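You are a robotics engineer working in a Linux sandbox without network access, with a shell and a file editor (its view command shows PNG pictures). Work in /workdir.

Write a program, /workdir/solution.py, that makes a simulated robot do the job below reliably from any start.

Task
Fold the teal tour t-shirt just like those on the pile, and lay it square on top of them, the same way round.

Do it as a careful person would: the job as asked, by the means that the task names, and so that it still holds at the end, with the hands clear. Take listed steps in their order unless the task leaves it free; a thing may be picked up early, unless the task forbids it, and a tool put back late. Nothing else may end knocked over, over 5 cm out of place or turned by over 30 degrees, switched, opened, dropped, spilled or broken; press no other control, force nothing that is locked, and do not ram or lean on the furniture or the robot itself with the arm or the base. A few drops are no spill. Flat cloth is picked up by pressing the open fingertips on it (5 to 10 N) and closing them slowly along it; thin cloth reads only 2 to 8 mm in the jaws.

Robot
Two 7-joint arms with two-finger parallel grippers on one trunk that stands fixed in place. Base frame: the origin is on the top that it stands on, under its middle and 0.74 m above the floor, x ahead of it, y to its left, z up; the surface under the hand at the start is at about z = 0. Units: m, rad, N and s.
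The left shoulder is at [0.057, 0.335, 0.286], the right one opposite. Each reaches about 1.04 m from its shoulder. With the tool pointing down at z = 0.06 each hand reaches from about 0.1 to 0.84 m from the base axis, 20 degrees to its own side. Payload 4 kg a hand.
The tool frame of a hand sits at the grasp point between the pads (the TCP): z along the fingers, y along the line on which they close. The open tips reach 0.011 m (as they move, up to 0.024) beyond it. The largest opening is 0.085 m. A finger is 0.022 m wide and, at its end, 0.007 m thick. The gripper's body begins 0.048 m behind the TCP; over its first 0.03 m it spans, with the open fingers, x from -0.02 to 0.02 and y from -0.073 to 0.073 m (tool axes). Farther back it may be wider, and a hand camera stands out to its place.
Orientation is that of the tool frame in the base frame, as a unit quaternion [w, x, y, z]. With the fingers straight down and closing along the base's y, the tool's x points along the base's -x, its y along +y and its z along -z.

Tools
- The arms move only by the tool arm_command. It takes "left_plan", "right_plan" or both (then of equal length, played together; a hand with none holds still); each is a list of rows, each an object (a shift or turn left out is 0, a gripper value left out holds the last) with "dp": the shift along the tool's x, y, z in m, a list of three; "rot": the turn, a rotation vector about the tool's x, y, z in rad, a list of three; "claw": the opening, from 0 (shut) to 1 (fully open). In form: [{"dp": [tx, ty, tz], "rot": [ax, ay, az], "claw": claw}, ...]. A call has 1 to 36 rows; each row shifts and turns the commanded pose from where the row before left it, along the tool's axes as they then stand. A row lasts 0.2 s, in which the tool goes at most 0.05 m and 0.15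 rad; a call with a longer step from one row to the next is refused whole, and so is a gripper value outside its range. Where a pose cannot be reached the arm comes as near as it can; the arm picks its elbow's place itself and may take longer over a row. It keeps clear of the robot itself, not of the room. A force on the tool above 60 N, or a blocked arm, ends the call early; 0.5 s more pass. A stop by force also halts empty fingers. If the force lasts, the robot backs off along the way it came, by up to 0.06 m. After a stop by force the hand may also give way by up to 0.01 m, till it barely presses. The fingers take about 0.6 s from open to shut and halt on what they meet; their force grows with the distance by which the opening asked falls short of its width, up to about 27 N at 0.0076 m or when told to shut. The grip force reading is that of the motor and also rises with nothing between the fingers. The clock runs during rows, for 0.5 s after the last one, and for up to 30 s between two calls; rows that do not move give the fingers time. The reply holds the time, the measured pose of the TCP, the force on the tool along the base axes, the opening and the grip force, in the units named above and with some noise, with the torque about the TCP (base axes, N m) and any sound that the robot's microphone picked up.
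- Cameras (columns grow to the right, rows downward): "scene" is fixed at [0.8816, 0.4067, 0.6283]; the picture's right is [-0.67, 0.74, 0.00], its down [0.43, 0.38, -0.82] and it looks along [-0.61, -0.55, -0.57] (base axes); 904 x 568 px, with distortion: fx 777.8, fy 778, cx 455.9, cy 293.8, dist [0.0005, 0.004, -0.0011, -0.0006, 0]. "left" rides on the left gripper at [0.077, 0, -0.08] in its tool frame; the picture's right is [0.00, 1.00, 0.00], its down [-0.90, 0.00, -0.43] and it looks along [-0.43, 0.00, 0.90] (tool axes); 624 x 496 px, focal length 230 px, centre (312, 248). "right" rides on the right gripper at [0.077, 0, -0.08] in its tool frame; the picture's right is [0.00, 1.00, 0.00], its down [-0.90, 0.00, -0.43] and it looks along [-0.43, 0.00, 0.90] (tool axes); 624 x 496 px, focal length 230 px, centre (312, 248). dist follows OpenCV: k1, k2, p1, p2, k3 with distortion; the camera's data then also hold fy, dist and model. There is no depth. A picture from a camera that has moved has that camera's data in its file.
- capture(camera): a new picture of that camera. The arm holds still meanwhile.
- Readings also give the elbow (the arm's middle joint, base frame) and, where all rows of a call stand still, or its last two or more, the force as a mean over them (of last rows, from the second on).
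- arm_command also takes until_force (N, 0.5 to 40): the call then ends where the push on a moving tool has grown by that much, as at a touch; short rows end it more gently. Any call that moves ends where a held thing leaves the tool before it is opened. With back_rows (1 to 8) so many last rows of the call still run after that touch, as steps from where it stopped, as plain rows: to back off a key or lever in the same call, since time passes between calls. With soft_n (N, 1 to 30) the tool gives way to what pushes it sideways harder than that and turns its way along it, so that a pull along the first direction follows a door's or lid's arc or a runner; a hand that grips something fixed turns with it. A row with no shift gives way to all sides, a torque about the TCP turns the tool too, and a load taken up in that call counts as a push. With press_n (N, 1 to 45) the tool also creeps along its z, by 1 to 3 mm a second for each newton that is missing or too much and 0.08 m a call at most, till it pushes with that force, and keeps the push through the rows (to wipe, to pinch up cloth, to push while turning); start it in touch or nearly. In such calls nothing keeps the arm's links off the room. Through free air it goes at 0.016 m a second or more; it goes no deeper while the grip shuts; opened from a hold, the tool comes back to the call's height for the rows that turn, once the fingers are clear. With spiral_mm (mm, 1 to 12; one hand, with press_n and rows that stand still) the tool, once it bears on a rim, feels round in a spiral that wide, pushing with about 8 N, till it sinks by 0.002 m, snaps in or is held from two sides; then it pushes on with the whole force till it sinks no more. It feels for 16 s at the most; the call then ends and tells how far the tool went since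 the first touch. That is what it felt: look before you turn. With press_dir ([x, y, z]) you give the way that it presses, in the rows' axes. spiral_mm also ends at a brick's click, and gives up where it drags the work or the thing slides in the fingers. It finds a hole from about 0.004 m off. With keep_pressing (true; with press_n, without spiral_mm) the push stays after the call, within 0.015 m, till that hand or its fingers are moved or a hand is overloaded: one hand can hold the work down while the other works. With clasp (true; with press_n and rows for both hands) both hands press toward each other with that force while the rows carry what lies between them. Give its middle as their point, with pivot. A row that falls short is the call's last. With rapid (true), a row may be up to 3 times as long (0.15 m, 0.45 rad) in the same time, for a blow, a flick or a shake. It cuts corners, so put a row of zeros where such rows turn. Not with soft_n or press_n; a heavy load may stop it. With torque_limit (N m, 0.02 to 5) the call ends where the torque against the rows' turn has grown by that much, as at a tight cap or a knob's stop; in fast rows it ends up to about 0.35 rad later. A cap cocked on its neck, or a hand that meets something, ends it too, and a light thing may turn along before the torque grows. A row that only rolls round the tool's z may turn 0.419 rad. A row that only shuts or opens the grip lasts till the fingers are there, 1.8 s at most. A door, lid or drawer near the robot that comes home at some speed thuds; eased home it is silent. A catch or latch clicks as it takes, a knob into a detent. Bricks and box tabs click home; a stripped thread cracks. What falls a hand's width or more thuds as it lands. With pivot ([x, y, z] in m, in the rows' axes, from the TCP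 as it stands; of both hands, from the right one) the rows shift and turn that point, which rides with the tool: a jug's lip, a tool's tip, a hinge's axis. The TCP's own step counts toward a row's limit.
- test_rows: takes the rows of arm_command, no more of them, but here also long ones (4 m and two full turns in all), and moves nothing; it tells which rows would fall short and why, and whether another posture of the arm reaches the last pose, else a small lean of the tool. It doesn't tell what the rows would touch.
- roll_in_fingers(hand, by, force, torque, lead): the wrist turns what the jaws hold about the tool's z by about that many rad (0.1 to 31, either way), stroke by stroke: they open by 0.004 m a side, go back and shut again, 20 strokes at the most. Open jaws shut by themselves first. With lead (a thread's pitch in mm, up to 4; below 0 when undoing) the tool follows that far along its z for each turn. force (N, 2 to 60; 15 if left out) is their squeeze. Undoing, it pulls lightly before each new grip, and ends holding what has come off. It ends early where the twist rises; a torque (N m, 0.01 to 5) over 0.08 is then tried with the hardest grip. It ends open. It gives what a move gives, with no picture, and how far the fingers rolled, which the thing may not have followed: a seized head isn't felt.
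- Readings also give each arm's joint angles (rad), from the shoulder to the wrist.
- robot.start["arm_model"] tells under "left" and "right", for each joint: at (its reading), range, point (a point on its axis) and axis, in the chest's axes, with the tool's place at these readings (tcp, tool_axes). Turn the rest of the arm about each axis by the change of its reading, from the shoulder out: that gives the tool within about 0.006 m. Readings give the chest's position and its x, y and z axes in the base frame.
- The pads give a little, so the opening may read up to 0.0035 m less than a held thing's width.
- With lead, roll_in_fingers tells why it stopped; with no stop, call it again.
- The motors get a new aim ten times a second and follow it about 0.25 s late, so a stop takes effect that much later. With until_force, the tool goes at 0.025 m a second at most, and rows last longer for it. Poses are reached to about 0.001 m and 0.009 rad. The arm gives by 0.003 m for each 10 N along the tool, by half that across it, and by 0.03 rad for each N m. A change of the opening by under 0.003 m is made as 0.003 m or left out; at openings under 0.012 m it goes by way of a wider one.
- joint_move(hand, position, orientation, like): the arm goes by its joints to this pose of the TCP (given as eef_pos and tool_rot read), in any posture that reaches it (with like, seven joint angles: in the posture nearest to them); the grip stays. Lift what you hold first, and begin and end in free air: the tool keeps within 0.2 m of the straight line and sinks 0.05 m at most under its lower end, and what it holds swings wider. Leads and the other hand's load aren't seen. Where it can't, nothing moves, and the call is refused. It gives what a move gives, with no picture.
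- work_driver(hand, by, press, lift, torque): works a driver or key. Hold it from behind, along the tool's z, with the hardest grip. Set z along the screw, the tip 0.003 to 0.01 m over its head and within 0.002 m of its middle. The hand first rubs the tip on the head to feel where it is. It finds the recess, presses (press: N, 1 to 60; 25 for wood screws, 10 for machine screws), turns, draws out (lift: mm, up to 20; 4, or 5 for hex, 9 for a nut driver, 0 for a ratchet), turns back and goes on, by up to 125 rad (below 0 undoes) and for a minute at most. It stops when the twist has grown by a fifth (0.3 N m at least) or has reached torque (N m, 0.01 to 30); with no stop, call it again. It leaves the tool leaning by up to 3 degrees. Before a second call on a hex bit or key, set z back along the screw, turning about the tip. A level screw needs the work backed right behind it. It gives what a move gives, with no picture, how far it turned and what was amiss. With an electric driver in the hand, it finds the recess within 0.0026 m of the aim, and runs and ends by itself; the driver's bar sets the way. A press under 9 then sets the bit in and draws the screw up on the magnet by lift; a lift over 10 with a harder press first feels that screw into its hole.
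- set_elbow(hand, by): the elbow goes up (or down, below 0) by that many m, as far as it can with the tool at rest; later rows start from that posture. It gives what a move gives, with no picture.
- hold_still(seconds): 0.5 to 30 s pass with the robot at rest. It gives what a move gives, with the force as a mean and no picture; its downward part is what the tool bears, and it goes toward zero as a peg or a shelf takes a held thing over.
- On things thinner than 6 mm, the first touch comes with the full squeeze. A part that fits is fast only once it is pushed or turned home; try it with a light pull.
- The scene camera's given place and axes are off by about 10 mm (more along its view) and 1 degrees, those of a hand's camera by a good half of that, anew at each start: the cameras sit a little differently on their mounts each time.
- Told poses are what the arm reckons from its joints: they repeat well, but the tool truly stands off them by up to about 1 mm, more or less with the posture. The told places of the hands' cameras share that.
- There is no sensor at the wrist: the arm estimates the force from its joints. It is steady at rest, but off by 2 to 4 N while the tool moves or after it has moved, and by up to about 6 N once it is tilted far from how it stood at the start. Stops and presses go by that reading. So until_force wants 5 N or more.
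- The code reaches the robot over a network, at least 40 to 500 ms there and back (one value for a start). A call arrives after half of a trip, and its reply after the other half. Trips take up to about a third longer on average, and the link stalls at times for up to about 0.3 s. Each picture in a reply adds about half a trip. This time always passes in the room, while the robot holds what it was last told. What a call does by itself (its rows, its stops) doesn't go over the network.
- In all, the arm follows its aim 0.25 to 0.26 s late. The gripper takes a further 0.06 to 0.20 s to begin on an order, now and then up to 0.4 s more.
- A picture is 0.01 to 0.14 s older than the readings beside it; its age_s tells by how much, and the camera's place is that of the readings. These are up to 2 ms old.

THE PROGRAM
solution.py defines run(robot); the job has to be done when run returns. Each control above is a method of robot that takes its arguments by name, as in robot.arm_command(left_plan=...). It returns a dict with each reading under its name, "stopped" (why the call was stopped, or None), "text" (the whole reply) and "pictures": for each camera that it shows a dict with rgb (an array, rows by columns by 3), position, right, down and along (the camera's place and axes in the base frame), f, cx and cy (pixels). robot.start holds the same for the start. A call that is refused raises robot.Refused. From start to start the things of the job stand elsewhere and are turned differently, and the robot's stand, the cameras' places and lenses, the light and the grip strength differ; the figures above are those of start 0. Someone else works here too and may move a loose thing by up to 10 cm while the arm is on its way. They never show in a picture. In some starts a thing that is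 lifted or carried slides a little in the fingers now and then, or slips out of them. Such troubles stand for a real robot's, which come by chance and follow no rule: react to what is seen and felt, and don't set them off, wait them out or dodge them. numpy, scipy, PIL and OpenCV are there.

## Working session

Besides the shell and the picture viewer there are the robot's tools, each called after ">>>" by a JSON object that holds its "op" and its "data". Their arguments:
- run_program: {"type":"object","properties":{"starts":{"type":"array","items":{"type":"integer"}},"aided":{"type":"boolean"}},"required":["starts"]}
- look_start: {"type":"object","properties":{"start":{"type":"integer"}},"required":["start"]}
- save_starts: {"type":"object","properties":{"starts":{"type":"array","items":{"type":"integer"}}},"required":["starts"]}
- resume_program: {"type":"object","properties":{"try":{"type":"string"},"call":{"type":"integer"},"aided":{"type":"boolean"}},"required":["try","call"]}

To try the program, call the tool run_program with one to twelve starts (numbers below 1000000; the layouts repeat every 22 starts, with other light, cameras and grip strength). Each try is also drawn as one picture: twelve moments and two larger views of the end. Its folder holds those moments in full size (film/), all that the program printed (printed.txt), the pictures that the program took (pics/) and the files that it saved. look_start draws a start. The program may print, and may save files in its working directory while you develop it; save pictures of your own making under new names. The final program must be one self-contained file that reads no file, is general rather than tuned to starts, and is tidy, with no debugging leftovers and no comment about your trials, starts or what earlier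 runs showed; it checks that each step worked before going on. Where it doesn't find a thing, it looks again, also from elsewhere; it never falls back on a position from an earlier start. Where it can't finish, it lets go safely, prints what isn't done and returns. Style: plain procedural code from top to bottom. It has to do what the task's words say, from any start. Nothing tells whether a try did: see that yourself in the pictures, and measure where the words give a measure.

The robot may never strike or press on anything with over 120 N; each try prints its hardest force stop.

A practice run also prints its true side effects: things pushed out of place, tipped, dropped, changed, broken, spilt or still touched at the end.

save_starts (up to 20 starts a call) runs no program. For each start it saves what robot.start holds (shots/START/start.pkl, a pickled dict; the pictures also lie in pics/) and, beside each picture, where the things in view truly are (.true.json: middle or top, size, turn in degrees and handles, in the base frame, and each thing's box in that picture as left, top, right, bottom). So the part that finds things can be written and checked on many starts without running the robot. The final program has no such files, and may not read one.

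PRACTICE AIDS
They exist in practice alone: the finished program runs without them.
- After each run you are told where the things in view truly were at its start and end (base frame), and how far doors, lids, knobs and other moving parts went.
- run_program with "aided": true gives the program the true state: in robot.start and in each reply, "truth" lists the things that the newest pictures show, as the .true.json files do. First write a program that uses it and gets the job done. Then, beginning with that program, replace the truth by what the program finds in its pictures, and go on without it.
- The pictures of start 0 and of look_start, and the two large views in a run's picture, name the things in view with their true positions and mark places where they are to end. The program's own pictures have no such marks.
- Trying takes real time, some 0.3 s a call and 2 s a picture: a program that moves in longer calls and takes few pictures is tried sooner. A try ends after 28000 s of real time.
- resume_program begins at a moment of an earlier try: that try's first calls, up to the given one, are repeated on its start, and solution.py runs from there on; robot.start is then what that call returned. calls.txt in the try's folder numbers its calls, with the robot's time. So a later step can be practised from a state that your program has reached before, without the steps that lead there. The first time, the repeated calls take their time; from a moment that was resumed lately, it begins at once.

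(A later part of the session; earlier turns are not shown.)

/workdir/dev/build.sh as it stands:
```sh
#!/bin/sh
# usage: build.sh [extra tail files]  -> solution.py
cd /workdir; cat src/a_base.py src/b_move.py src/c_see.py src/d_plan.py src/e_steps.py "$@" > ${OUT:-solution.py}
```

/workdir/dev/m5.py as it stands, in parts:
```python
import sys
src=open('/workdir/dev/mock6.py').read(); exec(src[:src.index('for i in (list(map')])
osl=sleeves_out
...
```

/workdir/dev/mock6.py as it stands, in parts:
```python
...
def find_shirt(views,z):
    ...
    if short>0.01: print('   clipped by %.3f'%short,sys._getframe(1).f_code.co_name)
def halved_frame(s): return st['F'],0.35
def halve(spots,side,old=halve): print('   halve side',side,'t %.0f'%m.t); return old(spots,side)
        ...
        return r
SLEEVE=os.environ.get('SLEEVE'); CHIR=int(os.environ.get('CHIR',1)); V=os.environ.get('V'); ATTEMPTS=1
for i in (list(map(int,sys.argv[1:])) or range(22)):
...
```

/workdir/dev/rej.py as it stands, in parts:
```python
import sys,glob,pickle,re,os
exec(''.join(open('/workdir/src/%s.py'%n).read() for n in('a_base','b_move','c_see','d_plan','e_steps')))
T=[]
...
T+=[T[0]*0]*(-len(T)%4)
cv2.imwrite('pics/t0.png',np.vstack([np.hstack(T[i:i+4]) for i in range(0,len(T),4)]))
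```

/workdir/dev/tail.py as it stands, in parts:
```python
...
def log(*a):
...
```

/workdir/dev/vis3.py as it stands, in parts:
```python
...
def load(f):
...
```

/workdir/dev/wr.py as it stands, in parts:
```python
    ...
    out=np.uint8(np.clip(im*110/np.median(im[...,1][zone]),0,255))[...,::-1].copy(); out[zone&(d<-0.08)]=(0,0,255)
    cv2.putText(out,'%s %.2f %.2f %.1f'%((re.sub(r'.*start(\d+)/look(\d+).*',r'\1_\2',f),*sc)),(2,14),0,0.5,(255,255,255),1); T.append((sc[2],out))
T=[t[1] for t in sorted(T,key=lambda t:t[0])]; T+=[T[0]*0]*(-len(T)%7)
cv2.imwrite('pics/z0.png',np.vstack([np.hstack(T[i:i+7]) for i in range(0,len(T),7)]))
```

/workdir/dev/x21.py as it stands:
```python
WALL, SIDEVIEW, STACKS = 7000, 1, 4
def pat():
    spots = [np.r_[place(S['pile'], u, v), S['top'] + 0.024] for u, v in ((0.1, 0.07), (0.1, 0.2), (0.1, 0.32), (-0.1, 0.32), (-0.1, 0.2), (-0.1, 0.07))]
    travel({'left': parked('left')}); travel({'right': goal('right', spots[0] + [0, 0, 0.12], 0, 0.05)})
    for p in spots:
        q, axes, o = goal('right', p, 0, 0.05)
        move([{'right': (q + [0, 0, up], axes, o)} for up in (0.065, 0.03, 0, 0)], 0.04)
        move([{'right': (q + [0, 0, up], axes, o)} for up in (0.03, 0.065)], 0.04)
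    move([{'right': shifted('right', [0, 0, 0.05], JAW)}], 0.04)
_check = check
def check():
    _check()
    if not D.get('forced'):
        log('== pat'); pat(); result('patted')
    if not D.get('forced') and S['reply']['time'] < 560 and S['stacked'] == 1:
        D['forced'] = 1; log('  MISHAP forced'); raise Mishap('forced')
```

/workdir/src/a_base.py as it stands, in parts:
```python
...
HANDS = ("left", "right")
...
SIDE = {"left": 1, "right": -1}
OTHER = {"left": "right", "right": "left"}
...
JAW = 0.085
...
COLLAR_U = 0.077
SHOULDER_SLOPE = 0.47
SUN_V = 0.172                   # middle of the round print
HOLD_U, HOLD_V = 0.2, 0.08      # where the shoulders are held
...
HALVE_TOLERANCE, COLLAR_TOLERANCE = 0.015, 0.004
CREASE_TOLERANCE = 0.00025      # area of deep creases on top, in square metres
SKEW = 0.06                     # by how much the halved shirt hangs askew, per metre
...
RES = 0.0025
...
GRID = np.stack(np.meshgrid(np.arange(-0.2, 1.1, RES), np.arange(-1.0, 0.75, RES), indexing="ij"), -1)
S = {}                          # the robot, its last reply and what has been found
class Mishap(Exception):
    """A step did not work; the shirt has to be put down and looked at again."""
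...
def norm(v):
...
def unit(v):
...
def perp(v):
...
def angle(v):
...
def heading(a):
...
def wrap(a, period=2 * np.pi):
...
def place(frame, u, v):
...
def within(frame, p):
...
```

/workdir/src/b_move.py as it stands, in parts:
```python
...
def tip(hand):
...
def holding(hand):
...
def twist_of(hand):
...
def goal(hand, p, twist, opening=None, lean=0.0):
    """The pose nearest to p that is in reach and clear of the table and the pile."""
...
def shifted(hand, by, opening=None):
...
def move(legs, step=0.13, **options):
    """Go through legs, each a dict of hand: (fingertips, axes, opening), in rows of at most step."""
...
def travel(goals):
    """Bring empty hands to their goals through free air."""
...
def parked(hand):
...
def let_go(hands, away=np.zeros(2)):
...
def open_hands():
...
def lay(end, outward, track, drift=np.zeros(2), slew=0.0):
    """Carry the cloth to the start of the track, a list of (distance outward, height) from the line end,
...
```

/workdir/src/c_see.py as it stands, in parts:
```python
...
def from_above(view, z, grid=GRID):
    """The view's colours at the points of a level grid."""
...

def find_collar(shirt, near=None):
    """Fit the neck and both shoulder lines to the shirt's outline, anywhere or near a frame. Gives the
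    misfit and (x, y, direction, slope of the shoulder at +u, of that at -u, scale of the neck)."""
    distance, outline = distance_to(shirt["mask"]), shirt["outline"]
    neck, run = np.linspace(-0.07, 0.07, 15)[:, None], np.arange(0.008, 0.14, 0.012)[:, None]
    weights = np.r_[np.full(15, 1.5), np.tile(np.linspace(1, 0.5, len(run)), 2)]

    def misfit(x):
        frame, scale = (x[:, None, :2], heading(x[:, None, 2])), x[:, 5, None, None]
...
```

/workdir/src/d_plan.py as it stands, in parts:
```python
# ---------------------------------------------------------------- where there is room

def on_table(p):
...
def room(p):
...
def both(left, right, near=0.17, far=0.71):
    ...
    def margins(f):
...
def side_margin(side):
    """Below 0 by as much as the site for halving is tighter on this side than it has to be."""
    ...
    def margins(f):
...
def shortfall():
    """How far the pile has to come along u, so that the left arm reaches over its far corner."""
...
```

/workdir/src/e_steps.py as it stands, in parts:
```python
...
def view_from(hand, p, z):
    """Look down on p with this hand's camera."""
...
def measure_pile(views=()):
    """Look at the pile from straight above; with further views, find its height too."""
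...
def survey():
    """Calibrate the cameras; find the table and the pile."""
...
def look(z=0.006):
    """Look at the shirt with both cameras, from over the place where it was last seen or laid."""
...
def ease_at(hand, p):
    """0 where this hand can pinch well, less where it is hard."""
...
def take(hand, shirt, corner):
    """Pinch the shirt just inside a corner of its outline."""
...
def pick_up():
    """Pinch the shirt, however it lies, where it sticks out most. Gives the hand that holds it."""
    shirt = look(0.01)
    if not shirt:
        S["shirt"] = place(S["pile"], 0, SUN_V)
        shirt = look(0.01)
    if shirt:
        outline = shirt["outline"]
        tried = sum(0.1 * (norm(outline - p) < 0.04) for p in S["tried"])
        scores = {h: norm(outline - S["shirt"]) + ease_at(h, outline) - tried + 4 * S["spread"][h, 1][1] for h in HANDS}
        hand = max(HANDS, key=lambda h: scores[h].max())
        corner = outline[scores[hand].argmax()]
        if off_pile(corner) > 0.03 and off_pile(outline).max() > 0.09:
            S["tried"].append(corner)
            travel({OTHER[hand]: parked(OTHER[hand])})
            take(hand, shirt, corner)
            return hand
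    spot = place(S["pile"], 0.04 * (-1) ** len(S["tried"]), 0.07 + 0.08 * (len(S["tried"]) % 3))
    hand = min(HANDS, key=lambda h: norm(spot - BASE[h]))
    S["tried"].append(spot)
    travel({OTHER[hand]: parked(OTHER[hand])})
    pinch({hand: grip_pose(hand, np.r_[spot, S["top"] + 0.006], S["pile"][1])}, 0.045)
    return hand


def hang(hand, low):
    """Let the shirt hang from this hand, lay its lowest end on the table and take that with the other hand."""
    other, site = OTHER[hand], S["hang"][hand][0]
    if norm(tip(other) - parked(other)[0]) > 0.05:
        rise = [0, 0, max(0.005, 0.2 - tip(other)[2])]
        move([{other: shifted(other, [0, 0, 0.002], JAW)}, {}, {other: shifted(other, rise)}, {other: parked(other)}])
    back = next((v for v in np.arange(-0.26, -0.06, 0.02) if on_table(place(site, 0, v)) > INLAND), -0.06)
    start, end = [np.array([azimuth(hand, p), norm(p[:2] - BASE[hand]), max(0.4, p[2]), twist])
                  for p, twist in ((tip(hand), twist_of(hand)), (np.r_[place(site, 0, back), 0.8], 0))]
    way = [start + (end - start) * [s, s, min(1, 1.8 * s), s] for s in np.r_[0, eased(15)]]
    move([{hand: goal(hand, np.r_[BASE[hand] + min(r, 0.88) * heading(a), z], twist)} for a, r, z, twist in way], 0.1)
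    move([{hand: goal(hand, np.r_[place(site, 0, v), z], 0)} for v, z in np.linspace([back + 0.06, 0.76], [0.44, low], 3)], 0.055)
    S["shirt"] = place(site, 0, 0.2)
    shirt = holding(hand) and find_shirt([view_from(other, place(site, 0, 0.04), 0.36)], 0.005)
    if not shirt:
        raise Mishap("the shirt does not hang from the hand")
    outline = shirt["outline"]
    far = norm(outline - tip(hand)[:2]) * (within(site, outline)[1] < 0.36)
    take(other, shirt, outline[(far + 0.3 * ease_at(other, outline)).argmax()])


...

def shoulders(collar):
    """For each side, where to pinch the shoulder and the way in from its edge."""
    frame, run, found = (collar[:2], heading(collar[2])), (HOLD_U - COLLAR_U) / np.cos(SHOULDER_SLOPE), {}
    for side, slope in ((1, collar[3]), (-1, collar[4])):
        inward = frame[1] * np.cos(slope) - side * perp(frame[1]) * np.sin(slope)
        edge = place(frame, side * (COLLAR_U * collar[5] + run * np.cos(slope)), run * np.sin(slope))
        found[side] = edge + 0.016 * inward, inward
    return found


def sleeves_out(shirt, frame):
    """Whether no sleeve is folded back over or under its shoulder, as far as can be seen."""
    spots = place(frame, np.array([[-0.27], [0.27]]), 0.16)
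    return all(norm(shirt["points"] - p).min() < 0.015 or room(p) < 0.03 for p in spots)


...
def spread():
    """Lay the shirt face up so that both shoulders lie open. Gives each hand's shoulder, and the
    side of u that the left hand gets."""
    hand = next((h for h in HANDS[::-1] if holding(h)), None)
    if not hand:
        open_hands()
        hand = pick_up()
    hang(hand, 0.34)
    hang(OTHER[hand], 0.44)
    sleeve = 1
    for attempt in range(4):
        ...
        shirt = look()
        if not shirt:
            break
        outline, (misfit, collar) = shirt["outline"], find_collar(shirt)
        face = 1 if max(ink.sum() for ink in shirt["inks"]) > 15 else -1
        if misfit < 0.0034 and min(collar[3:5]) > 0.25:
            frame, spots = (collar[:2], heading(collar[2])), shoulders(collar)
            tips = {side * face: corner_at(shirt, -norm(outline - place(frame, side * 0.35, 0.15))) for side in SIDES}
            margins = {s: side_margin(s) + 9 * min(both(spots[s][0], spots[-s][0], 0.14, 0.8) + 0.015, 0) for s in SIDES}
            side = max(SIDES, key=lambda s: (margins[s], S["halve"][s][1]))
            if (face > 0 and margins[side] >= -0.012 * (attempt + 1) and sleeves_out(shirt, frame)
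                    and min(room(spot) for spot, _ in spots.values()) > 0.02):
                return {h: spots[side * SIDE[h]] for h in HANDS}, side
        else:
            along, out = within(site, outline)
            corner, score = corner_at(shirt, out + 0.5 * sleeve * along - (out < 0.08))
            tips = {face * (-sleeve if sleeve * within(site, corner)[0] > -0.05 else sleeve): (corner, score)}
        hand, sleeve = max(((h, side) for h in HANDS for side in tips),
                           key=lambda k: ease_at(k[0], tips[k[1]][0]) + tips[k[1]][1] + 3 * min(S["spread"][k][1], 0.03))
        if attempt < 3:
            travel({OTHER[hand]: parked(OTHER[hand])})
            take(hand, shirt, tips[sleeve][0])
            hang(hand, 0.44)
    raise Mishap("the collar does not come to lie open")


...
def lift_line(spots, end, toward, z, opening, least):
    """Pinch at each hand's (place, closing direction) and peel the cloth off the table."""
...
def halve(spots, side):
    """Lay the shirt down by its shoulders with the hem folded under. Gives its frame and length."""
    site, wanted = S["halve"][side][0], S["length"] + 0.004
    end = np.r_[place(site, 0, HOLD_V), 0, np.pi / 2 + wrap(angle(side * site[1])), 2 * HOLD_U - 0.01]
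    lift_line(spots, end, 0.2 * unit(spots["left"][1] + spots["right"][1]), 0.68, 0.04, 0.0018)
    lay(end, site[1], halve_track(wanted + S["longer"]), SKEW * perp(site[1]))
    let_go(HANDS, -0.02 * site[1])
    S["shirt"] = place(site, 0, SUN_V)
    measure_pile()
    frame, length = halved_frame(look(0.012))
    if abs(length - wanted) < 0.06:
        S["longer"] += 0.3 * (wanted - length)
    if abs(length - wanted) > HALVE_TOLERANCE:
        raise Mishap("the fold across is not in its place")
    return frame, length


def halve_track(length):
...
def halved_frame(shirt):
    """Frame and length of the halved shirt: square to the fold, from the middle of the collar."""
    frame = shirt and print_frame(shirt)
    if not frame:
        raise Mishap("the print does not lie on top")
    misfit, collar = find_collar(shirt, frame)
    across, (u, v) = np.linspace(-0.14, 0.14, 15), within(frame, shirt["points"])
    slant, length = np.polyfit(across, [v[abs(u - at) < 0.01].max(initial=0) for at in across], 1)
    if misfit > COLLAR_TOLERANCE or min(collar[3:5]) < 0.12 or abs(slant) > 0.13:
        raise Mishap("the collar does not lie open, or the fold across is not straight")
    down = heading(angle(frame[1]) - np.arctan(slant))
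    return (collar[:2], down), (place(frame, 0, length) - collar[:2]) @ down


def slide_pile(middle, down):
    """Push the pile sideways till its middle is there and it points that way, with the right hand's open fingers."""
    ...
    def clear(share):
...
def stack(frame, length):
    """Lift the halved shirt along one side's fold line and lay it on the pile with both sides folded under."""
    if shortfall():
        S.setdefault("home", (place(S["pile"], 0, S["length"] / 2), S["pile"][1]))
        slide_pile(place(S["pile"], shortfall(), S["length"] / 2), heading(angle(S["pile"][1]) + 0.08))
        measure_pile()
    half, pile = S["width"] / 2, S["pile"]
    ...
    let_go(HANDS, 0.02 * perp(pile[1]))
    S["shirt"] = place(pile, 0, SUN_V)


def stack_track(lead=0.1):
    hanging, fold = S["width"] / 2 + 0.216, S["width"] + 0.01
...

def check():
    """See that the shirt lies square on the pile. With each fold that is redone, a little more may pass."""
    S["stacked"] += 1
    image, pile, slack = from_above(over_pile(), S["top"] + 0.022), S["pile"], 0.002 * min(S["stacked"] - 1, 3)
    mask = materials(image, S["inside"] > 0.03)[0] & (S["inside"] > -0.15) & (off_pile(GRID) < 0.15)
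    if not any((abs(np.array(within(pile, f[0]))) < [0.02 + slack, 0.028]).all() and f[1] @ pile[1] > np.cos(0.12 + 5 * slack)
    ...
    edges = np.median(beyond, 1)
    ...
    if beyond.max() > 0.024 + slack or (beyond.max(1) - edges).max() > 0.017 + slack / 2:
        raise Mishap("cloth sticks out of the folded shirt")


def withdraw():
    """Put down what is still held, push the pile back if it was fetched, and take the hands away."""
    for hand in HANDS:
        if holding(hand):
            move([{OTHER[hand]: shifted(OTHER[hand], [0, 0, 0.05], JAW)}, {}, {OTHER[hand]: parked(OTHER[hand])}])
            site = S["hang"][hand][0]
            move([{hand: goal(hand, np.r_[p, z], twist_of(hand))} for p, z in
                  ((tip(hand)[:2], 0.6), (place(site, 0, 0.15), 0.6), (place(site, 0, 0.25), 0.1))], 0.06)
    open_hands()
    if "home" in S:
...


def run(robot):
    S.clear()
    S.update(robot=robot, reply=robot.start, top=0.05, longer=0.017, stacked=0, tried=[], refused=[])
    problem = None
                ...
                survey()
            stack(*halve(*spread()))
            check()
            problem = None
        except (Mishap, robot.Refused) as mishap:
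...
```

```bash
cd /workdir; python - <<'EOF'
def sub(path, old, new):
    s=open(path).read(); assert s.count(old)==1,(path,old,s.count(old)); open(path,'w').write(s.replace(old,new))
A,B,C,D,E=['src/%s.py'%n for n in('a_base','b_move','c_see','d_plan','e_steps')]
sub(E,"""    spot = place(S["pile"], 0.04 * (-1) ** len(S["tried"]), 0.07 + 0.08 * (len(S["tried"]) % 3))
""","""    spot = min((place(S["pile"], u, v) for u, v in ((0, 0.04), (0.04, 0.15), (-0.04, 0.23))),      # it lies on the pile
               key=lambda p: sum(norm(p - before) < 0.03 for before in S["tried"]))
""")
sub(E,"""np.r_[spot, S["top"] + 0.006], S["pile"][1])}, 0.045)
    return hand
""","""np.r_[spot, S["top"] + 0.006], perp(S["pile"][1]))}, 0.045)
    return hand


def put_down(hand):
    \"\"\"Lower what this hand holds onto a free part of the table, and let go.\"\"\"
    other, site = OTHER[hand], S["hang"][hand][0]
    move([{other: shifted(other, [0, 0, 0.05], JAW)}, {}, {other: parked(other)}])
    move([{hand: goal(hand, np.r_[p, z], twist_of(hand))} for p, z in
          ((tip(hand)[:2], 0.6), (place(site, 0, 0.15), 0.6), (place(site, 0, 0.25), 0.1))], 0.06)
    open_hands()
""")
sub(E,"""    shirt = holding(hand) and find_shirt([view_from(other, place(site, 0, 0.04), 0.36)], 0.005)
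    if not shirt:
        raise Mishap("the shirt does not hang from the hand")
    outline = shirt["outline"]
    far = norm(outline - tip(hand)[:2]) * (within(site, outline)[1] < 0.36)
    take(other, shirt, outline[(far + 0.3 * ease_at(other, outline)).argmax()])
""","""    if not holding(hand):
        raise Mishap("the cloth slipped out of the fingers")
    shirt = find_shirt([view_from(other, place(site, 0, 0.04), 0.36)], 0.005)
    if shirt:
        outline = shirt["outline"]
        far = norm(outline - tip(hand)[:2]) * (within(site, outline)[1] < 0.36)
        best = (far + 0.15 * ease_at(other, outline)).argmax()
        if far[best] > 0.2:
            return take(other, shirt, outline[best])
    put_down(hand)
    raise Mishap("the shirt does not hang down to the table")
""")
sub(E,'''def shoulders(collar):
    """For each side, where to pinch the shoulder and the way in from its edge."""
    frame, run, found = (collar[:2], heading(collar[2])), (HOLD_U - COLLAR_U) / np.cos(SHOULDER_SLOPE), {}''',
'''def shoulders(collar, out=HOLD_U, depth=0.016):
    """For each side, where to pinch the shoulder and the way in from its edge."""
    frame, run, found = (collar[:2], heading(collar[2])), (out - COLLAR_U) / np.cos(SHOULDER_SLOPE), {}''')
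sub(E,"edge + 0.016 * inward, inward","edge + depth * inward, inward")
sub(E,'''def sleeves_out(shirt, frame):
    """Whether no sleeve is folded back over or under its shoulder, as far as can be seen."""
    spots = place(frame, np.array([[-0.27], [0.27]]), 0.16)
    return all(norm(shirt["points"] - p).min() < 0.015 or room(p) < 0.03 for p in spots)
''','''def sleeves_out(shirt, collar):
    """Whether no sleeve is folded back over or under its shoulder, as far as can be seen."""
    return all(norm(shirt["points"] - p).min() < 0.015 or room(p) < 0.03 for p, _ in shoulders(collar, 0.28, 0.025).values())


def hold_margin(spots, side):
    """Below 0 by as much as the shoulders are too hard to take, the one at this side of u with the left hand."""
    return min(0, both(spots[side][0], spots[-side][0], 0.14, 0.8) + 0.015, *(room(p) - 0.02 for p, _ in spots.values()))
''')
sub(E,'''    """Lay the shirt face up so that both shoulders lie open. Gives each hand's shoulder, and the
    side of u that the left hand gets."""''','''    """Lay the shirt face up so that both shoulders lie open. Gives them, and the side of u that the left hand gets."""''')
sub(E,"""            margins = {s: side_margin(s) + 9 * min(both(spots[s][0], spots[-s][0], 0.14, 0.8) + 0.015, 0) for s in SIDES}
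""","""            margins = {s: side_margin(s) + 9 * hold_margin(spots, s) for s in SIDES}
""")
sub(E,"""            if (face > 0 and margins[side] >= -0.012 * (attempt + 1) and sleeves_out(shirt, frame)
                    and min(room(spot) for spot, _ in spots.values()) > 0.02):
                return {h: spots[side * SIDE[h]] for h in HANDS}, side
""","""            if face > 0 and sleeves_out(shirt, collar):
                if margins[side] >= -0.012 - 0.004 * len(S["awkward"]):
                    return spots, side
                S["awkward"].append((hand, sleeve))
""")
sub(E,"""        hand, sleeve = max(((h, side) for h in HANDS for side in tips),
                           key=lambda k: ease_at(k[0], tips[k[1]][0]) + tips[k[1]][1] + 3 * min(S["spread"][k][1], 0.03))
""","""        hand, sleeve = max(((h, side) for h in HANDS for side in tips),
                           key=lambda k: (ease_at(k[0], tips[k[1]][0]) + tips[k[1]][1] + 3 * min(S["spread"][k][1], 0.03)
                                          - 0.08 * S["awkward"].count(k)))
""")
sub(E,"tried=[], refused=[])","tried=[], awkward=[])")
sub(E,"""    site, wanted = S["halve"][side][0], S["length"] + 0.004
    end = np.r_[place(site, 0, HOLD_V), 0, np.pi / 2 + wrap(angle(side * site[1])), 2 * HOLD_U - 0.01]
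    lift_line(spots, end, 0.2 * unit(spots["left"][1] + spots["right"][1]), 0.68, 0.04, 0.0018)
    lay(end, site[1], halve_track(wanted + S["longer"]), SKEW * perp(site[1]))
    let_go(HANDS, -0.02 * site[1])
    S["shirt"] = place(site, 0, SUN_V)
    measure_pile()
    frame, length = halved_frame(look(0.012))
    if abs(length - wanted) < 0.06:
        S["longer"] += 0.3 * (wanted - length)
    if abs(length - wanted) > HALVE_TOLERANCE:
        raise Mishap("the fold across is not in its place")
    return frame, length
""","""    wanted = S["length"] - 0.003
    for _ in range(2):
        site = S["halve"][side][0]
        end = np.r_[place(site, 0, HOLD_V), 0, np.pi / 2 + wrap(angle(side * site[1])), 2 * HOLD_U - 0.01]
        lift_line({h: spots[side * SIDE[h]] for h in HANDS}, end, 0.2 * unit(spots[1][1] + spots[-1][1]), 0.68, 0.04, 0.0018)
        lay(end, site[1], halve_track(wanted + S["longer"]), SKEW * perp(site[1]))
        let_go(HANDS, -0.02 * site[1])
        S["shirt"] = place(site, 0, SUN_V)
        measure_pile()
        frame, length, spots = halved_frame(look(0.012))
        if abs(length - wanted) < 0.06:
            S["longer"] += 0.3 * (wanted - length)
        if abs(length - wanted) < HALVE_TOLERANCE:
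            return frame, length
        if length < wanted or hold_margin(spots, side) < 0:     # if too long, the shoulders lie clear of the hem below
            break
    raise Mishap("the fold across is not in its place")
""")
sub(E,'''    """Frame and length of the halved shirt: square to the fold, from the middle of the collar."""''','''    """Frame (square to the fold, from the middle of the collar), length and shoulders of the halved shirt."""''')
sub(E,"(place(frame, 0, length) - collar[:2]) @ down\n","(place(frame, 0, length) - collar[:2]) @ down, shoulders(collar)\n")
sub(E,"""    S["shirt"] = place(pile, 0, SUN_V)


def stack_track""","""    S.update(shirt=place(pile, 0, SUN_V), tried=[], stacked=S["stacked"] + 1)


def stack_track""")
sub(E,'''def check():
    """See that the shirt lies square on the pile. With each fold that is redone, a little more may pass."""
    S["stacked"] += 1
    image, pile, slack = from_above(over_pile(), S["top"] + 0.022), S["pile"], 0.002 * min(S["stacked"] - 1, 3)
''','''def pat():
    """Press the folds flat, lightly, with the right hand's half open fingers."""
    spots = [goal("right", np.r_[place(S["pile"], side * 0.1, v), S["top"] + 0.024], 0, 0.05)
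             for side in SIDES for v in (0.07, 0.2, 0.32)[::side]]
    travel({"left": parked("left"), "right": goal("right", spots[0][0] + [0, 0, 0.12], 0)})
    for p, axes, opening in spots:
        move([{"right": (p + [0, 0, up], axes, opening)} for up in (0.065, 0.03, 0, 0, 0.03, 0.065)], 0.04)
    move([{"right": shifted("right", [0, 0, 0.05], JAW)}], 0.04)


def check():
    """See that the shirt lies square and smooth on the pile. With each fold that is redone, a little more may pass."""
    view, pile, slack = over_pile(), S["pile"], 0.002 * min(S["stacked"] - 1, 3)
    image = from_above(view, S["top"] + 0.022)
''')
sub(E,'''        raise Mishap("cloth sticks out of the folded shirt")
''','''        raise Mishap("cloth sticks out of the folded shirt")
    if creases(view) > CREASE_TOLERANCE * (1 + 150 * slack):
        raise Mishap("the folded shirt is not smooth")
''')
sub(E,"""        if holding(hand):
            move([{OTHER[hand]: shifted(OTHER[hand], [0, 0, 0.05], JAW)}, {}, {OTHER[hand]: parked(OTHER[hand])}])
            site = S["hang"][hand][0]
            move([{hand: goal(hand, np.r_[p, z], twist_of(hand))} for p, z in
                  ((tip(hand)[:2], 0.6), (place(site, 0, 0.15), 0.6), (place(site, 0, 0.25), 0.1))], 0.06)
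""","""        if holding(hand):
            put_down(hand)
""")
sub(E,"""            stack(*halve(*spread()))
""","""            stack(*halve(*spread()))
            pat()
""")
sub(C,'''# ---------------------------------------------------------------- where there is room''' if False else '''def find_collar(shirt, near=None):''','''def creases(view):
    """Area of the dark lines on top of the shirt on the pile, away from its print, its collar and the pinched side."""
    v, u = np.meshgrid(np.arange(0, 0.38, RES / 2), np.arange(-0.16, 0.16, RES / 2), indexing="ij")
    image = from_above(view, S["top"] + 0.022, place(S["pile"], u[..., None], v[..., None]))
    plain = ~ndi.binary_dilation(image[..., 0] > 0.8 * image[..., 2], iterations=5)
    fine, broad = [ndi.gaussian_filter(np.log(image[..., 2]) * plain, s) / (ndi.gaussian_filter(1.0 * plain, s) + 1e-6) for s in (2, 8)]
    top = plain & (u > -0.118) & (u < 0.085) & (v > 0.04) & (v < 0.335) & (np.hypot(u, v) > 0.105)
    return (top & (fine - broad < -0.08)).sum() * (RES / 2) ** 2


def find_collar(shirt, near=None):''')
EOF
cat > dev/wr2.py <<'EOF'
import sys,glob,pickle,re,os
exec(''.join(open('/workdir/src/%s.py'%n).read() for n in('a_base','b_move','c_see','d_plan','e_steps')))
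T=[]
for f in sorted(sum([glob.glob(g) for g in sys.argv[1:]],[])):
    L=pickle.load(open(f,'rb')); S.clear(); S.update(L['S']); S['inside']=on_table(GRID); P=S['pile']; S['stacked']=1
    over_pile=lambda:L['data'][0]
    try: check(); r='ok'
    except Mishap as e: r=str(e).split()[3 if 'shirt does' in str(e) else 1][:5]+str(e).split()[4][:5]
    res=0.0016; v,u=np.meshgrid(np.arange(-0.03,0.40,res),np.arange(-0.17,0.17,res),indexing='ij')
    im=from_above(L['data'][0],S['top']+0.022,place(P,u[...,None],v[...,None]))
    c=creases(L['data'][0])*1e4
    out=np.uint8(np.clip(im*110/np.median(im[100:200,50:160,1]),0,255))[...,::-1].copy()
    cv2.putText(out,'%s %.1f'%(re.sub(r'.*start(\d+)/look(\d+)_(.).*',r'\1_\2\3',f),c),(2,14),0,0.5,(255,255,255),1)
    cv2.putText(out,r+(' z%.3f'%L['T']['top_z'] if L['T'] else ''),(2,264),0,0.5,(0,0,255),1); T.append((c,out))
T=[t[1] for t in sorted(T,key=lambda t:t[0])]; T+=[T[0]*0]*(-len(T)%9)
cv2.imwrite('pics/z0.png',np.vstack([np.hstack(T[i:i+9]) for i in range(0,len(T),9)]))
EOF
python dev/wr2.py 'runs/02[01]_*/look*_stacked.pkl' 'runs/021_*/look*_patted.pkl'
```

```text
(no output)
```

View /workdir/pics/z0.png

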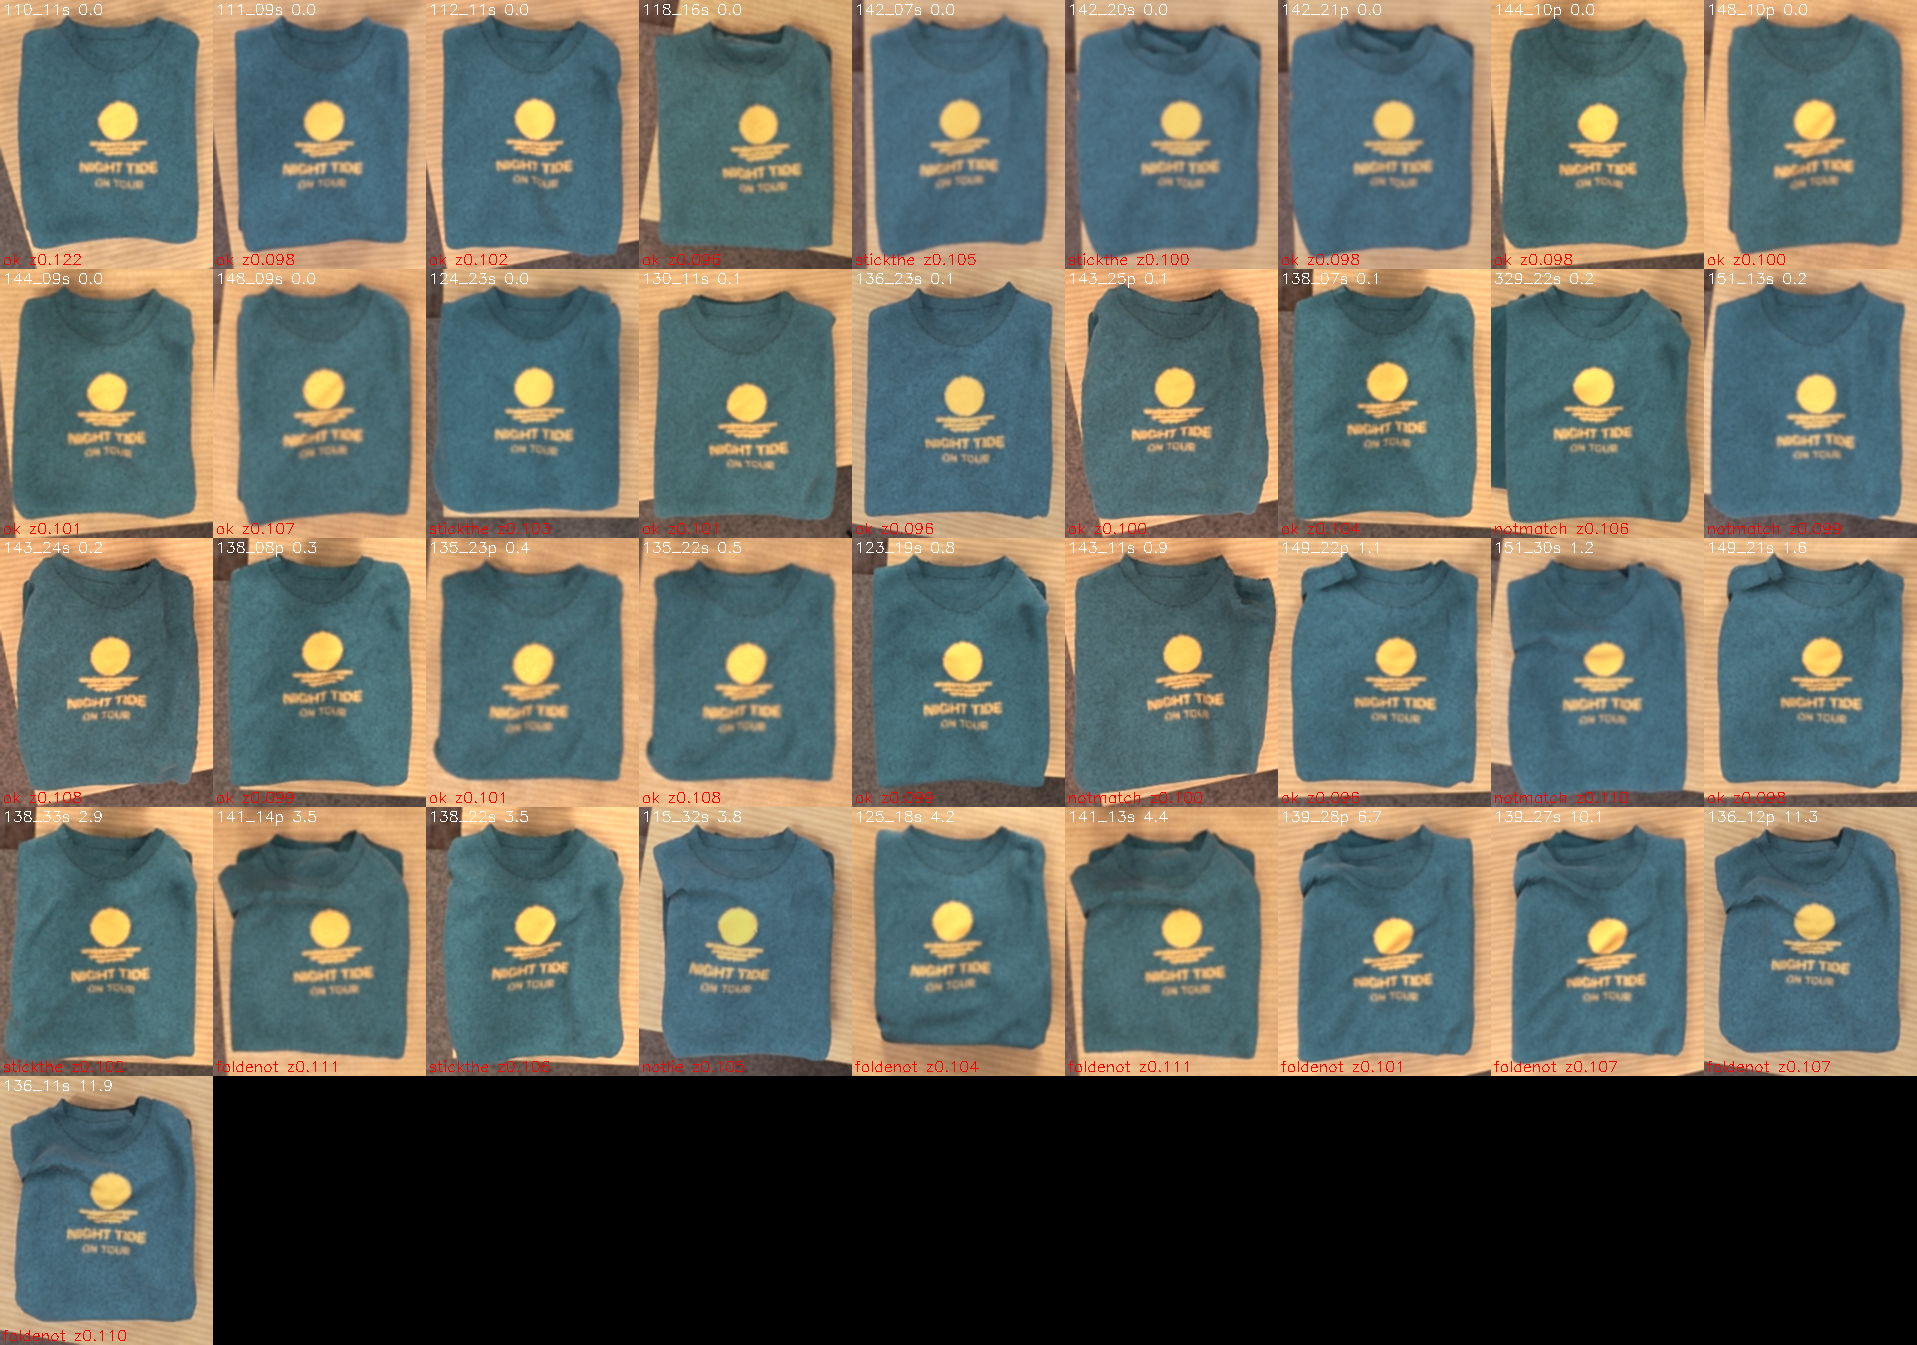

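```bash
cd /workdir; sed -i 's/CREASE_TOLERANCE = 0.00025      #/CREASE_TOLERANCE = 0.0001       #/' src/a_base.py; sed -i 's/(1 + 150 \* slack)/(1 + 300 * slack)/' src/e_steps.py
cat > dev/rej2.py <<'EOF'
import sys,glob,pickle,re,os
exec(''.join(open('/workdir/src/%s.py'%n).read() for n in('a_base','b_move','c_see','d_plan','e_steps')))
def old(shirt, frame):
    spots = place(frame, np.array([[-0.27], [0.27]]), 0.16)
    return all(norm(shirt["points"] - p).min() < 0.015 or room(p) < 0.03 for p in spots)
T=[];n=0
for f in sorted(sum([glob.glob(g+'/look*_lay_between.pkl') for g in sys.argv[1:]],[])):
    L=pickle.load(open(f,'rb')); S.clear(); S.update(L['S']); S['inside']=on_table(GRID)
    sh=find_shirt(L['data'],0.006)
    if not sh or max(k.sum() for k in sh['inks'])<=15: continue
    mis,c=find_collar(sh)
    if mis>0.0034 or min(c[3:5])<0.25: continue
    n+=1; fr=(c[:2],heading(c[2])); a,b=old(sh,fr),sleeves_out(sh,c)
    if a and b: continue
    v,u=np.meshgrid(np.arange(-0.08,0.5,0.002),np.arange(-0.42,0.42,0.002),indexing='ij')
    im=np.uint8(np.clip(from_above(L['data'][1],0.006,place(fr,u[...,None],v[...,None])),0,255))[...,::-1].copy()
    for p,_ in shoulders(c,0.28,0.025).values(): x,y=within(fr,p); cv2.circle(im,(int((x+0.42)/0.002),int((y+0.08)/0.002)),4,(0,0,255),1)
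    for p,_ in shoulders(c).values(): x,y=within(fr,p); cv2.circle(im,(int((x+0.42)/0.002),int((y+0.08)/0.002)),4,(0,255,255),1)
    cv2.putText(im,re.sub(r'.*start(\d+)/look(\d+).*',r'\1_\2',f)+' old%d new%d'%(a,b),(3,16),0,0.6,(0,0,255),1); T.append(im)
print(n,len(T))
T+=[T[0]*0]*(-len(T)%4)
cv2.imwrite('pics/t0.png',np.vstack([np.hstack(T[i:i+4]) for i in range(0,len(T),4)]))
EOF
python dev/rej2.py 'runs/02[01]_*'
```

```text
56 7
```

View /workdir/pics/t0.png

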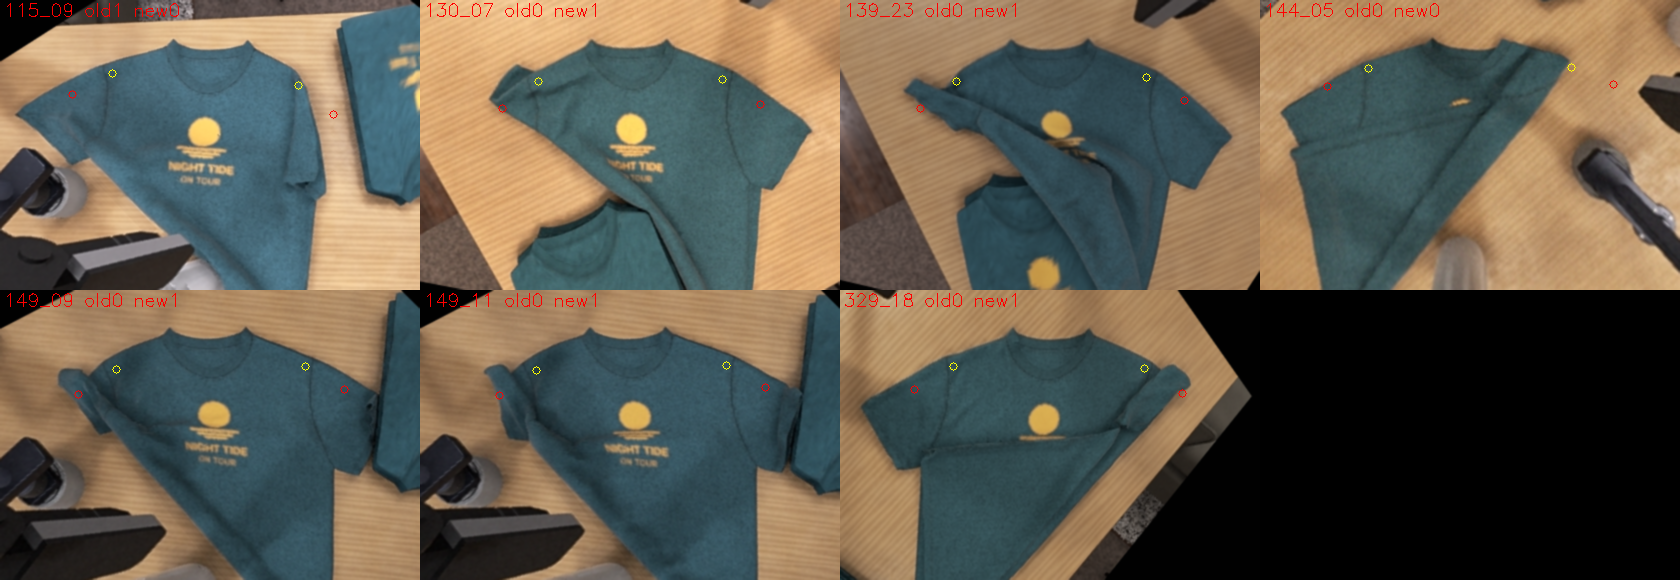

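```bash
cd /workdir; sed -i "s/def halved_frame(s): return st\['F'\],0.35/def halved_frame(s): return st['F'],0.35,None/" dev/mock6.py; time python dev/mock6.py 2>&1 | grep -v "^   lay\|halve side" | tr '\n' ' ' | sed 's/=====/\n/g' | cut -c1-400
cat > dev/x22.py <<'EOF'
WALL, SIDEVIEW, STACKS = 2500, 0, 4
def real_run(robot):
    S.clear(); S.update(robot=robot, reply=robot.start, top=0.05, longer=0.017, stacked=0, tried=[], awkward=[])
    survey()
    if shortfall():
        S.setdefault("home", (place(S["pile"], 0, S["length"] / 2), S["pile"][1]))
        slide_pile(place(S["pile"], shortfall(), S["length"] / 2), heading(angle(S["pile"][1]) + 0.08))
        measure_pile()
    withdraw()
EOF
dev/build.sh dev/tail.py dev/x22.py
```

```text
 0    !!!!  {'left': array([0.009, 0.03 ]), 'right': array([0., 0.])} gap 0.59 low 0.39 post 0.33         in let_go<lay_between<lay_between<spread [[0.73, 0.05, 0.18], [0.55, -0.67, 0.18]]     clipped by 0.061 stack The shirt lies folded on the pile.    t 285 
 1    !!!!  {'left': array([0.008, 0.029]), 'right': array([0., 0.])} gap 0.59 low 0.39 post 0.33         in let_go<lay_between<lay_between<spread [[0.75, 0.03, 0.18], [0.56, -0.68, 0.18]]     clipped by 0.047 stack The shirt lies folded on the pile.    t 285 
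 2    clipped by 0.034 lay_between    clipped by 0.029 halve The shirt lies folded on the pile.    t 289 
 3 The shirt lies folded on the pile.    t 286 
 4    !!!!  {'left': array([0.009, 0.03 ]), 'right': array([0., 0.])} gap 0.61 low 0.39 post 0.33         in let_go<lay_between<lay_between<spread [[0.76, 0.05, 0.18], [0.61, -0.67, 0.18]]     clipped by 0.021 stack The shirt lies folded on the pile.    t 329 
 5    !!!!  {'left': array([0., 0.]), 'right': array([0., 0.])} gap 0.31 low 0.65 post 0.10         in sweep<glide<lay<lay [[0.1, -0.17, 0.52], [0.0, -0.89, 0.52]]     !!!!  {'left': array([0.006, 0.02 ]), 'right': array([0.004, 0.013])} gap 0.45 low 0.39 post 0.28         in let_go<lay_between<lay_between<spread [[0.59, -0.23, 0.18], [0.49, -0.96, 0.18]]     clipped by 0.042 halve    !!!!  {'left
 6 The shirt lies folded on the pile.    t 280 
 7    !!!!  {'left': array([0.009, 0.03 ]), 'right': array([0., 0.])} gap 0.57 low 0.38 post 0.33         in let_go<lay_between<lay_between<spread [[0.75, -0.03, 0.18], [0.52, -0.73, 0.18]]     clipped by 0.026 stack The shirt lies folded on the pile.    t 332 
 8    !!!!  {'left': array([0.009, 0.03 ]), 'right': array([0., 0.])} gap 0.58 low 0.39 post 0.32         in let_go<lay_between<lay_between<spread [[0.69, -0.02, 0.18], [0.45, -0.71, 0.18]]     clipped by 0.028 halve The shirt lies folded on the pile.    t 283 
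 9 The shirt lies folded on the pile.    t 285 
 10 The shirt lies folded on the pile.    t 285 
 11    !!!!  {'left': array([0., 0.]), 'right': array([0., 0.])} gap 0.25 low 0.35 post 0.10         in sweep<glide<lift_line<halve [[0.31, 0.46, 0.7], [0.11, 0.13, 0.7]]     !!!!  {'left': array([0., 0.]), 'right': array([0., 0.])} gap 0.26 low 0.68 post 0.10         in sweep<glide<lay<lay [[0.52, 0.49, 0.65], [0.55, 0.1, 0.65]]  The shirt lies folded on the pile.    t 352 
 12 The shirt lies folded on the pile.    t 286 
 13    !!!!  {'left': array([0.009, 0.03 ]), 'right': array([0., 0.])} gap 0.58 low 0.39 post 0.32         in let_go<lay_between<lay_between<spread [[0.71, -0.02, 0.18], [0.47, -0.71, 0.18]]  The shirt lies folded on the pile.    t 280 
 14    !!!!  {'left': array([0., 0.]), 'right': array([0., 0.])} gap 0.41 low 0.41 post 0.08         in let_go<lay_between<lay_between<spread [[0.04, 0.08, 0.18], [0.38, -0.57, 0.18]]  The shirt is not folded neatly on the pile: the collar does not come to lie open    t 367 
 15    !!!!  {'left': array([0.005, 0.015]), 'right': array([0.004, 0.014])} gap 0.47 low 0.39 post 0.30         in let_go<lay_between<lay_between<spread [[0.61, -0.13, 0.18], [0.68, -0.85, 0.18]]     !!!!  {'left': array([0., 0.]), 'right': array([0., 0.])} gap 0.30 low 0.65 post 0.10         in sweep<glide<lay<lay [[0.12, -0.17, 0.52], [0.19, -0.9, 0.52]]     !!!!  {'left': array([0.005, 0.016])
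 16    !!!!  {'left': array([0.009, 0.03 ]), 'right': array([0., 0.])} gap 0.59 low 0.39 post 0.33         in let_go<lay_between<lay_between<spread [[0.72, 0.02, 0.18], [0.5, -0.69, 0.18]]  The shirt lies folded on the pile.    t 281 
 17    !!!!  {'left': array([0.008, 0.026]), 'right': array([0.007, 0.024])} gap 0.58 low 0.38 post 0.32         in let_go<lay_between<lay_between<spread [[0.73, -0.09, 0.18], [0.61, -0.81, 0.18]]     !!!!  {'left': array([0., 0.]), 'right': array([0.   , 0.001])} gap 0.32 low 0.63 post 0.09         in sweep<glide<lay<lay [[0.1, -0.05, 0.65], [0.39, -0.31, 0.65]]     !!!!  {'left': array([0., 0.])
 18    !!!!  {'left': array([0.009, 0.029]), 'right': array([0., 0.])} gap 0.59 low 0.39 post 0.33         in let_go<lay_between<lay_between<spread [[0.74, 0.03, 0.18], [0.57, -0.68, 0.18]]     clipped by 0.013 stack The shirt lies folded on the pile.    t 286 
 19 The shirt lies folded on the pile.    t 282 
 20    !!!!  {'left': array([0.006, 0.02 ]), 'right': array([0.005, 0.016])} gap 0.51 low 0.38 post 0.31         in let_go<lay_between<lay_between<spread [[0.66, -0.06, 0.18], [0.74, -0.78, 0.18]]     clipped by 0.037 halve    clipped by 0.024 stack The shirt lies folded on the pile.    t 341 
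 21    clipped by 0.035 stack The shirt lies folded on the pile.    t 339 
real	1m19.560s
user	1m18.110s
sys	0m1.398s
```

```bash
cd /workdir; cat > /tmp/m14.py <<'EOF'
import sys
src=open('/workdir/dev/mock6.py').read()
src=src.replace("SLEEVE=os.environ","""_hm=hold_margin
def hold_margin(spots,side):
    r=_hm(spots,side); print('      hold',side,round(float(r),3),'side',round(float(side_margin(side)),3),'room',[round(float(room(p)),3) for p,_ in spots.values()],[round(float(v[1]),3) for v in S['spread'].values()],S['awkward']); return r
SLEEVE=os.environ""")
exec(src)
EOF
python /tmp/m14.py 14 11 5 2 8 2>&1 | grep -v "!!!!\|   in " | cut -c1-200
```

```text
===== 14
   lay left 1
      hold 1 -0.004 side 0.0 room [0.082, 0.092] [-0.026, -0.017, -0.047, -0.022] []
      hold -1 -0.053 side -0.006 room [0.082, 0.092] [-0.026, -0.017, -0.047, -0.022] []
   lay right 1
   lay left -1
   lay left -1
The shirt is not folded neatly on the pile: the collar does not come to lie open
   t 367
===== 11
   lay left 1
      hold 1 0.0 side -0.026 room [0.203, 0.079] [0.015, -0.001, 0.003, 0.008] []
      hold -1 -0.961 side 0.0 room [0.203, 0.079] [0.015, -0.001, 0.003, 0.008] []
   lay right 1
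      hold 1 -0.127 side -0.026 room [0.122, 0.089] [0.015, -0.001, 0.003, 0.008] [('left', 1)]
      hold -1 0.0 side 0.0 room [0.122, 0.089] [0.015, -0.001, 0.003, 0.008] [('left', 1)]
   halve side -1 t 228
The shirt lies folded on the pile.
   t 352
===== 5
   lay left 1
      hold 1 0.0 side -0.004 room [0.113, 0.137] [0.003, 0.024, -0.013, 0.0] []
      hold -1 -0.951 side 0.0 room [0.113, 0.137] [0.003, 0.024, -0.013, 0.0] []
   halve side 1 t 162
   clipped by 0.042 halve
   clipped by 0.029 stack
The shirt lies folded on the pile.
   t 293
===== 2
   clipped by 0.034 lay_between
   lay left 1
      hold 1 0.0 side 0.0 room [0.106, 0.119] [-0.0, -0.004, -0.033, -0.002] []
      hold -1 -0.058 side -0.006 room [0.106, 0.119] [-0.0, -0.004, -0.033, -0.002] []
   halve side 1 t 158
   clipped by 0.029 halve
The shirt lies folded on the pile.
   t 289
===== 8
   lay left 1
      hold 1 0.0 side -0.009 room [0.046, 0.142] [-0.001, -0.01, -0.03, -0.006] []
      hold -1 -0.082 side 0.0 room [0.046, 0.142] [-0.001, -0.01, -0.03, -0.006] []
   halve side 1 t 157
   clipped by 0.028 halve
The shirt lies folded on the pile.
   t 283
```

```bash
cd /workdir; python - <<'EOF'
def sub(path, old, new):
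    s=open(path).read(); assert s.count(old)==1,(path,old,s.count(old)); open(path,'w').write(s.replace(old,new))
E='src/e_steps.py'
sub(E,"margins = {s: side_margin(s) + 9 * hold_margin(spots, s) for s in SIDES}","margins = {s: hold_margin(spots, s) + min(0, side_margin(s) + 0.008) for s in SIDES}")
sub(E,"""if margins[side] >= -0.012 - 0.004 * len(S["awkward"]):""","""if margins[side] > -0.005 - 0.003 * min(len(S["awkward"]), 5):""")
EOF
python /tmp/m14.py 14 11 2>&1 | grep -v "!!!!\|   in " | cut -c1-200; python dev/story.py 'runs/020_start124' | cut -c1-600;  dev/build.sh dev/tail.py dev/x22.py
```

```text
===== 14
   lay left 1
      hold 1 -0.004 side 0.0 room [0.082, 0.092] [-0.026, -0.017, -0.047, -0.022] []
      hold -1 -0.053 side -0.006 room [0.082, 0.092] [-0.026, -0.017, -0.047, -0.022] []
   halve side 1 t 157
   clipped by 0.073 halve
The shirt lies folded on the pile.
   t 292
===== 11
   lay left 1
      hold 1 0.0 side -0.026 room [0.203, 0.079] [0.015, -0.001, 0.003, 0.008] []
      hold -1 -0.961 side 0.0 room [0.203, 0.079] [0.015, -0.001, 0.003, 0.008] []
   lay right 1
      hold 1 -0.127 side -0.026 room [0.122, 0.089] [0.015, -0.001, 0.003, 0.008] [('left', 1)]
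      hold -1 0.0 side 0.0 room [0.122, 0.089] [0.015, -0.001, 0.003, 0.008] [('left', 1)]
   halve side -1 t 228
The shirt lies folded on the pile.
   t 352
124 (14)  P h h L l1[u1 0.03, h1 0.02] c025(0.44,0.49) h L l-1[u1 0.03, h1 0.02] c055(0.02,-0.2) h L l1[u1 0.29, h1 0.02] c060(1.22,0.15) h L r1[u0 0.02, h0 0.01] c113(0.36,0.93) !!spread the collar does not come to lie open
     P h h !!hang stopped in row 5 (right hand): the held thing left the too
     P h h L l1[h0 0.02, u0 0.06] c029(0.56,0.52) h L r-1[h1 0.02, u1 0.01] c045(0.45,0.56) h L l1[u0 0.02, h0 0.02] c020(0.53,0.60) SPREAD side 1 HALVE@3688 c025(0.55,0.33) HALVED L 0.350 STACK@3928 CHECK@4076 !!check cloth sticks out of the folded shirt
     END@4085
```

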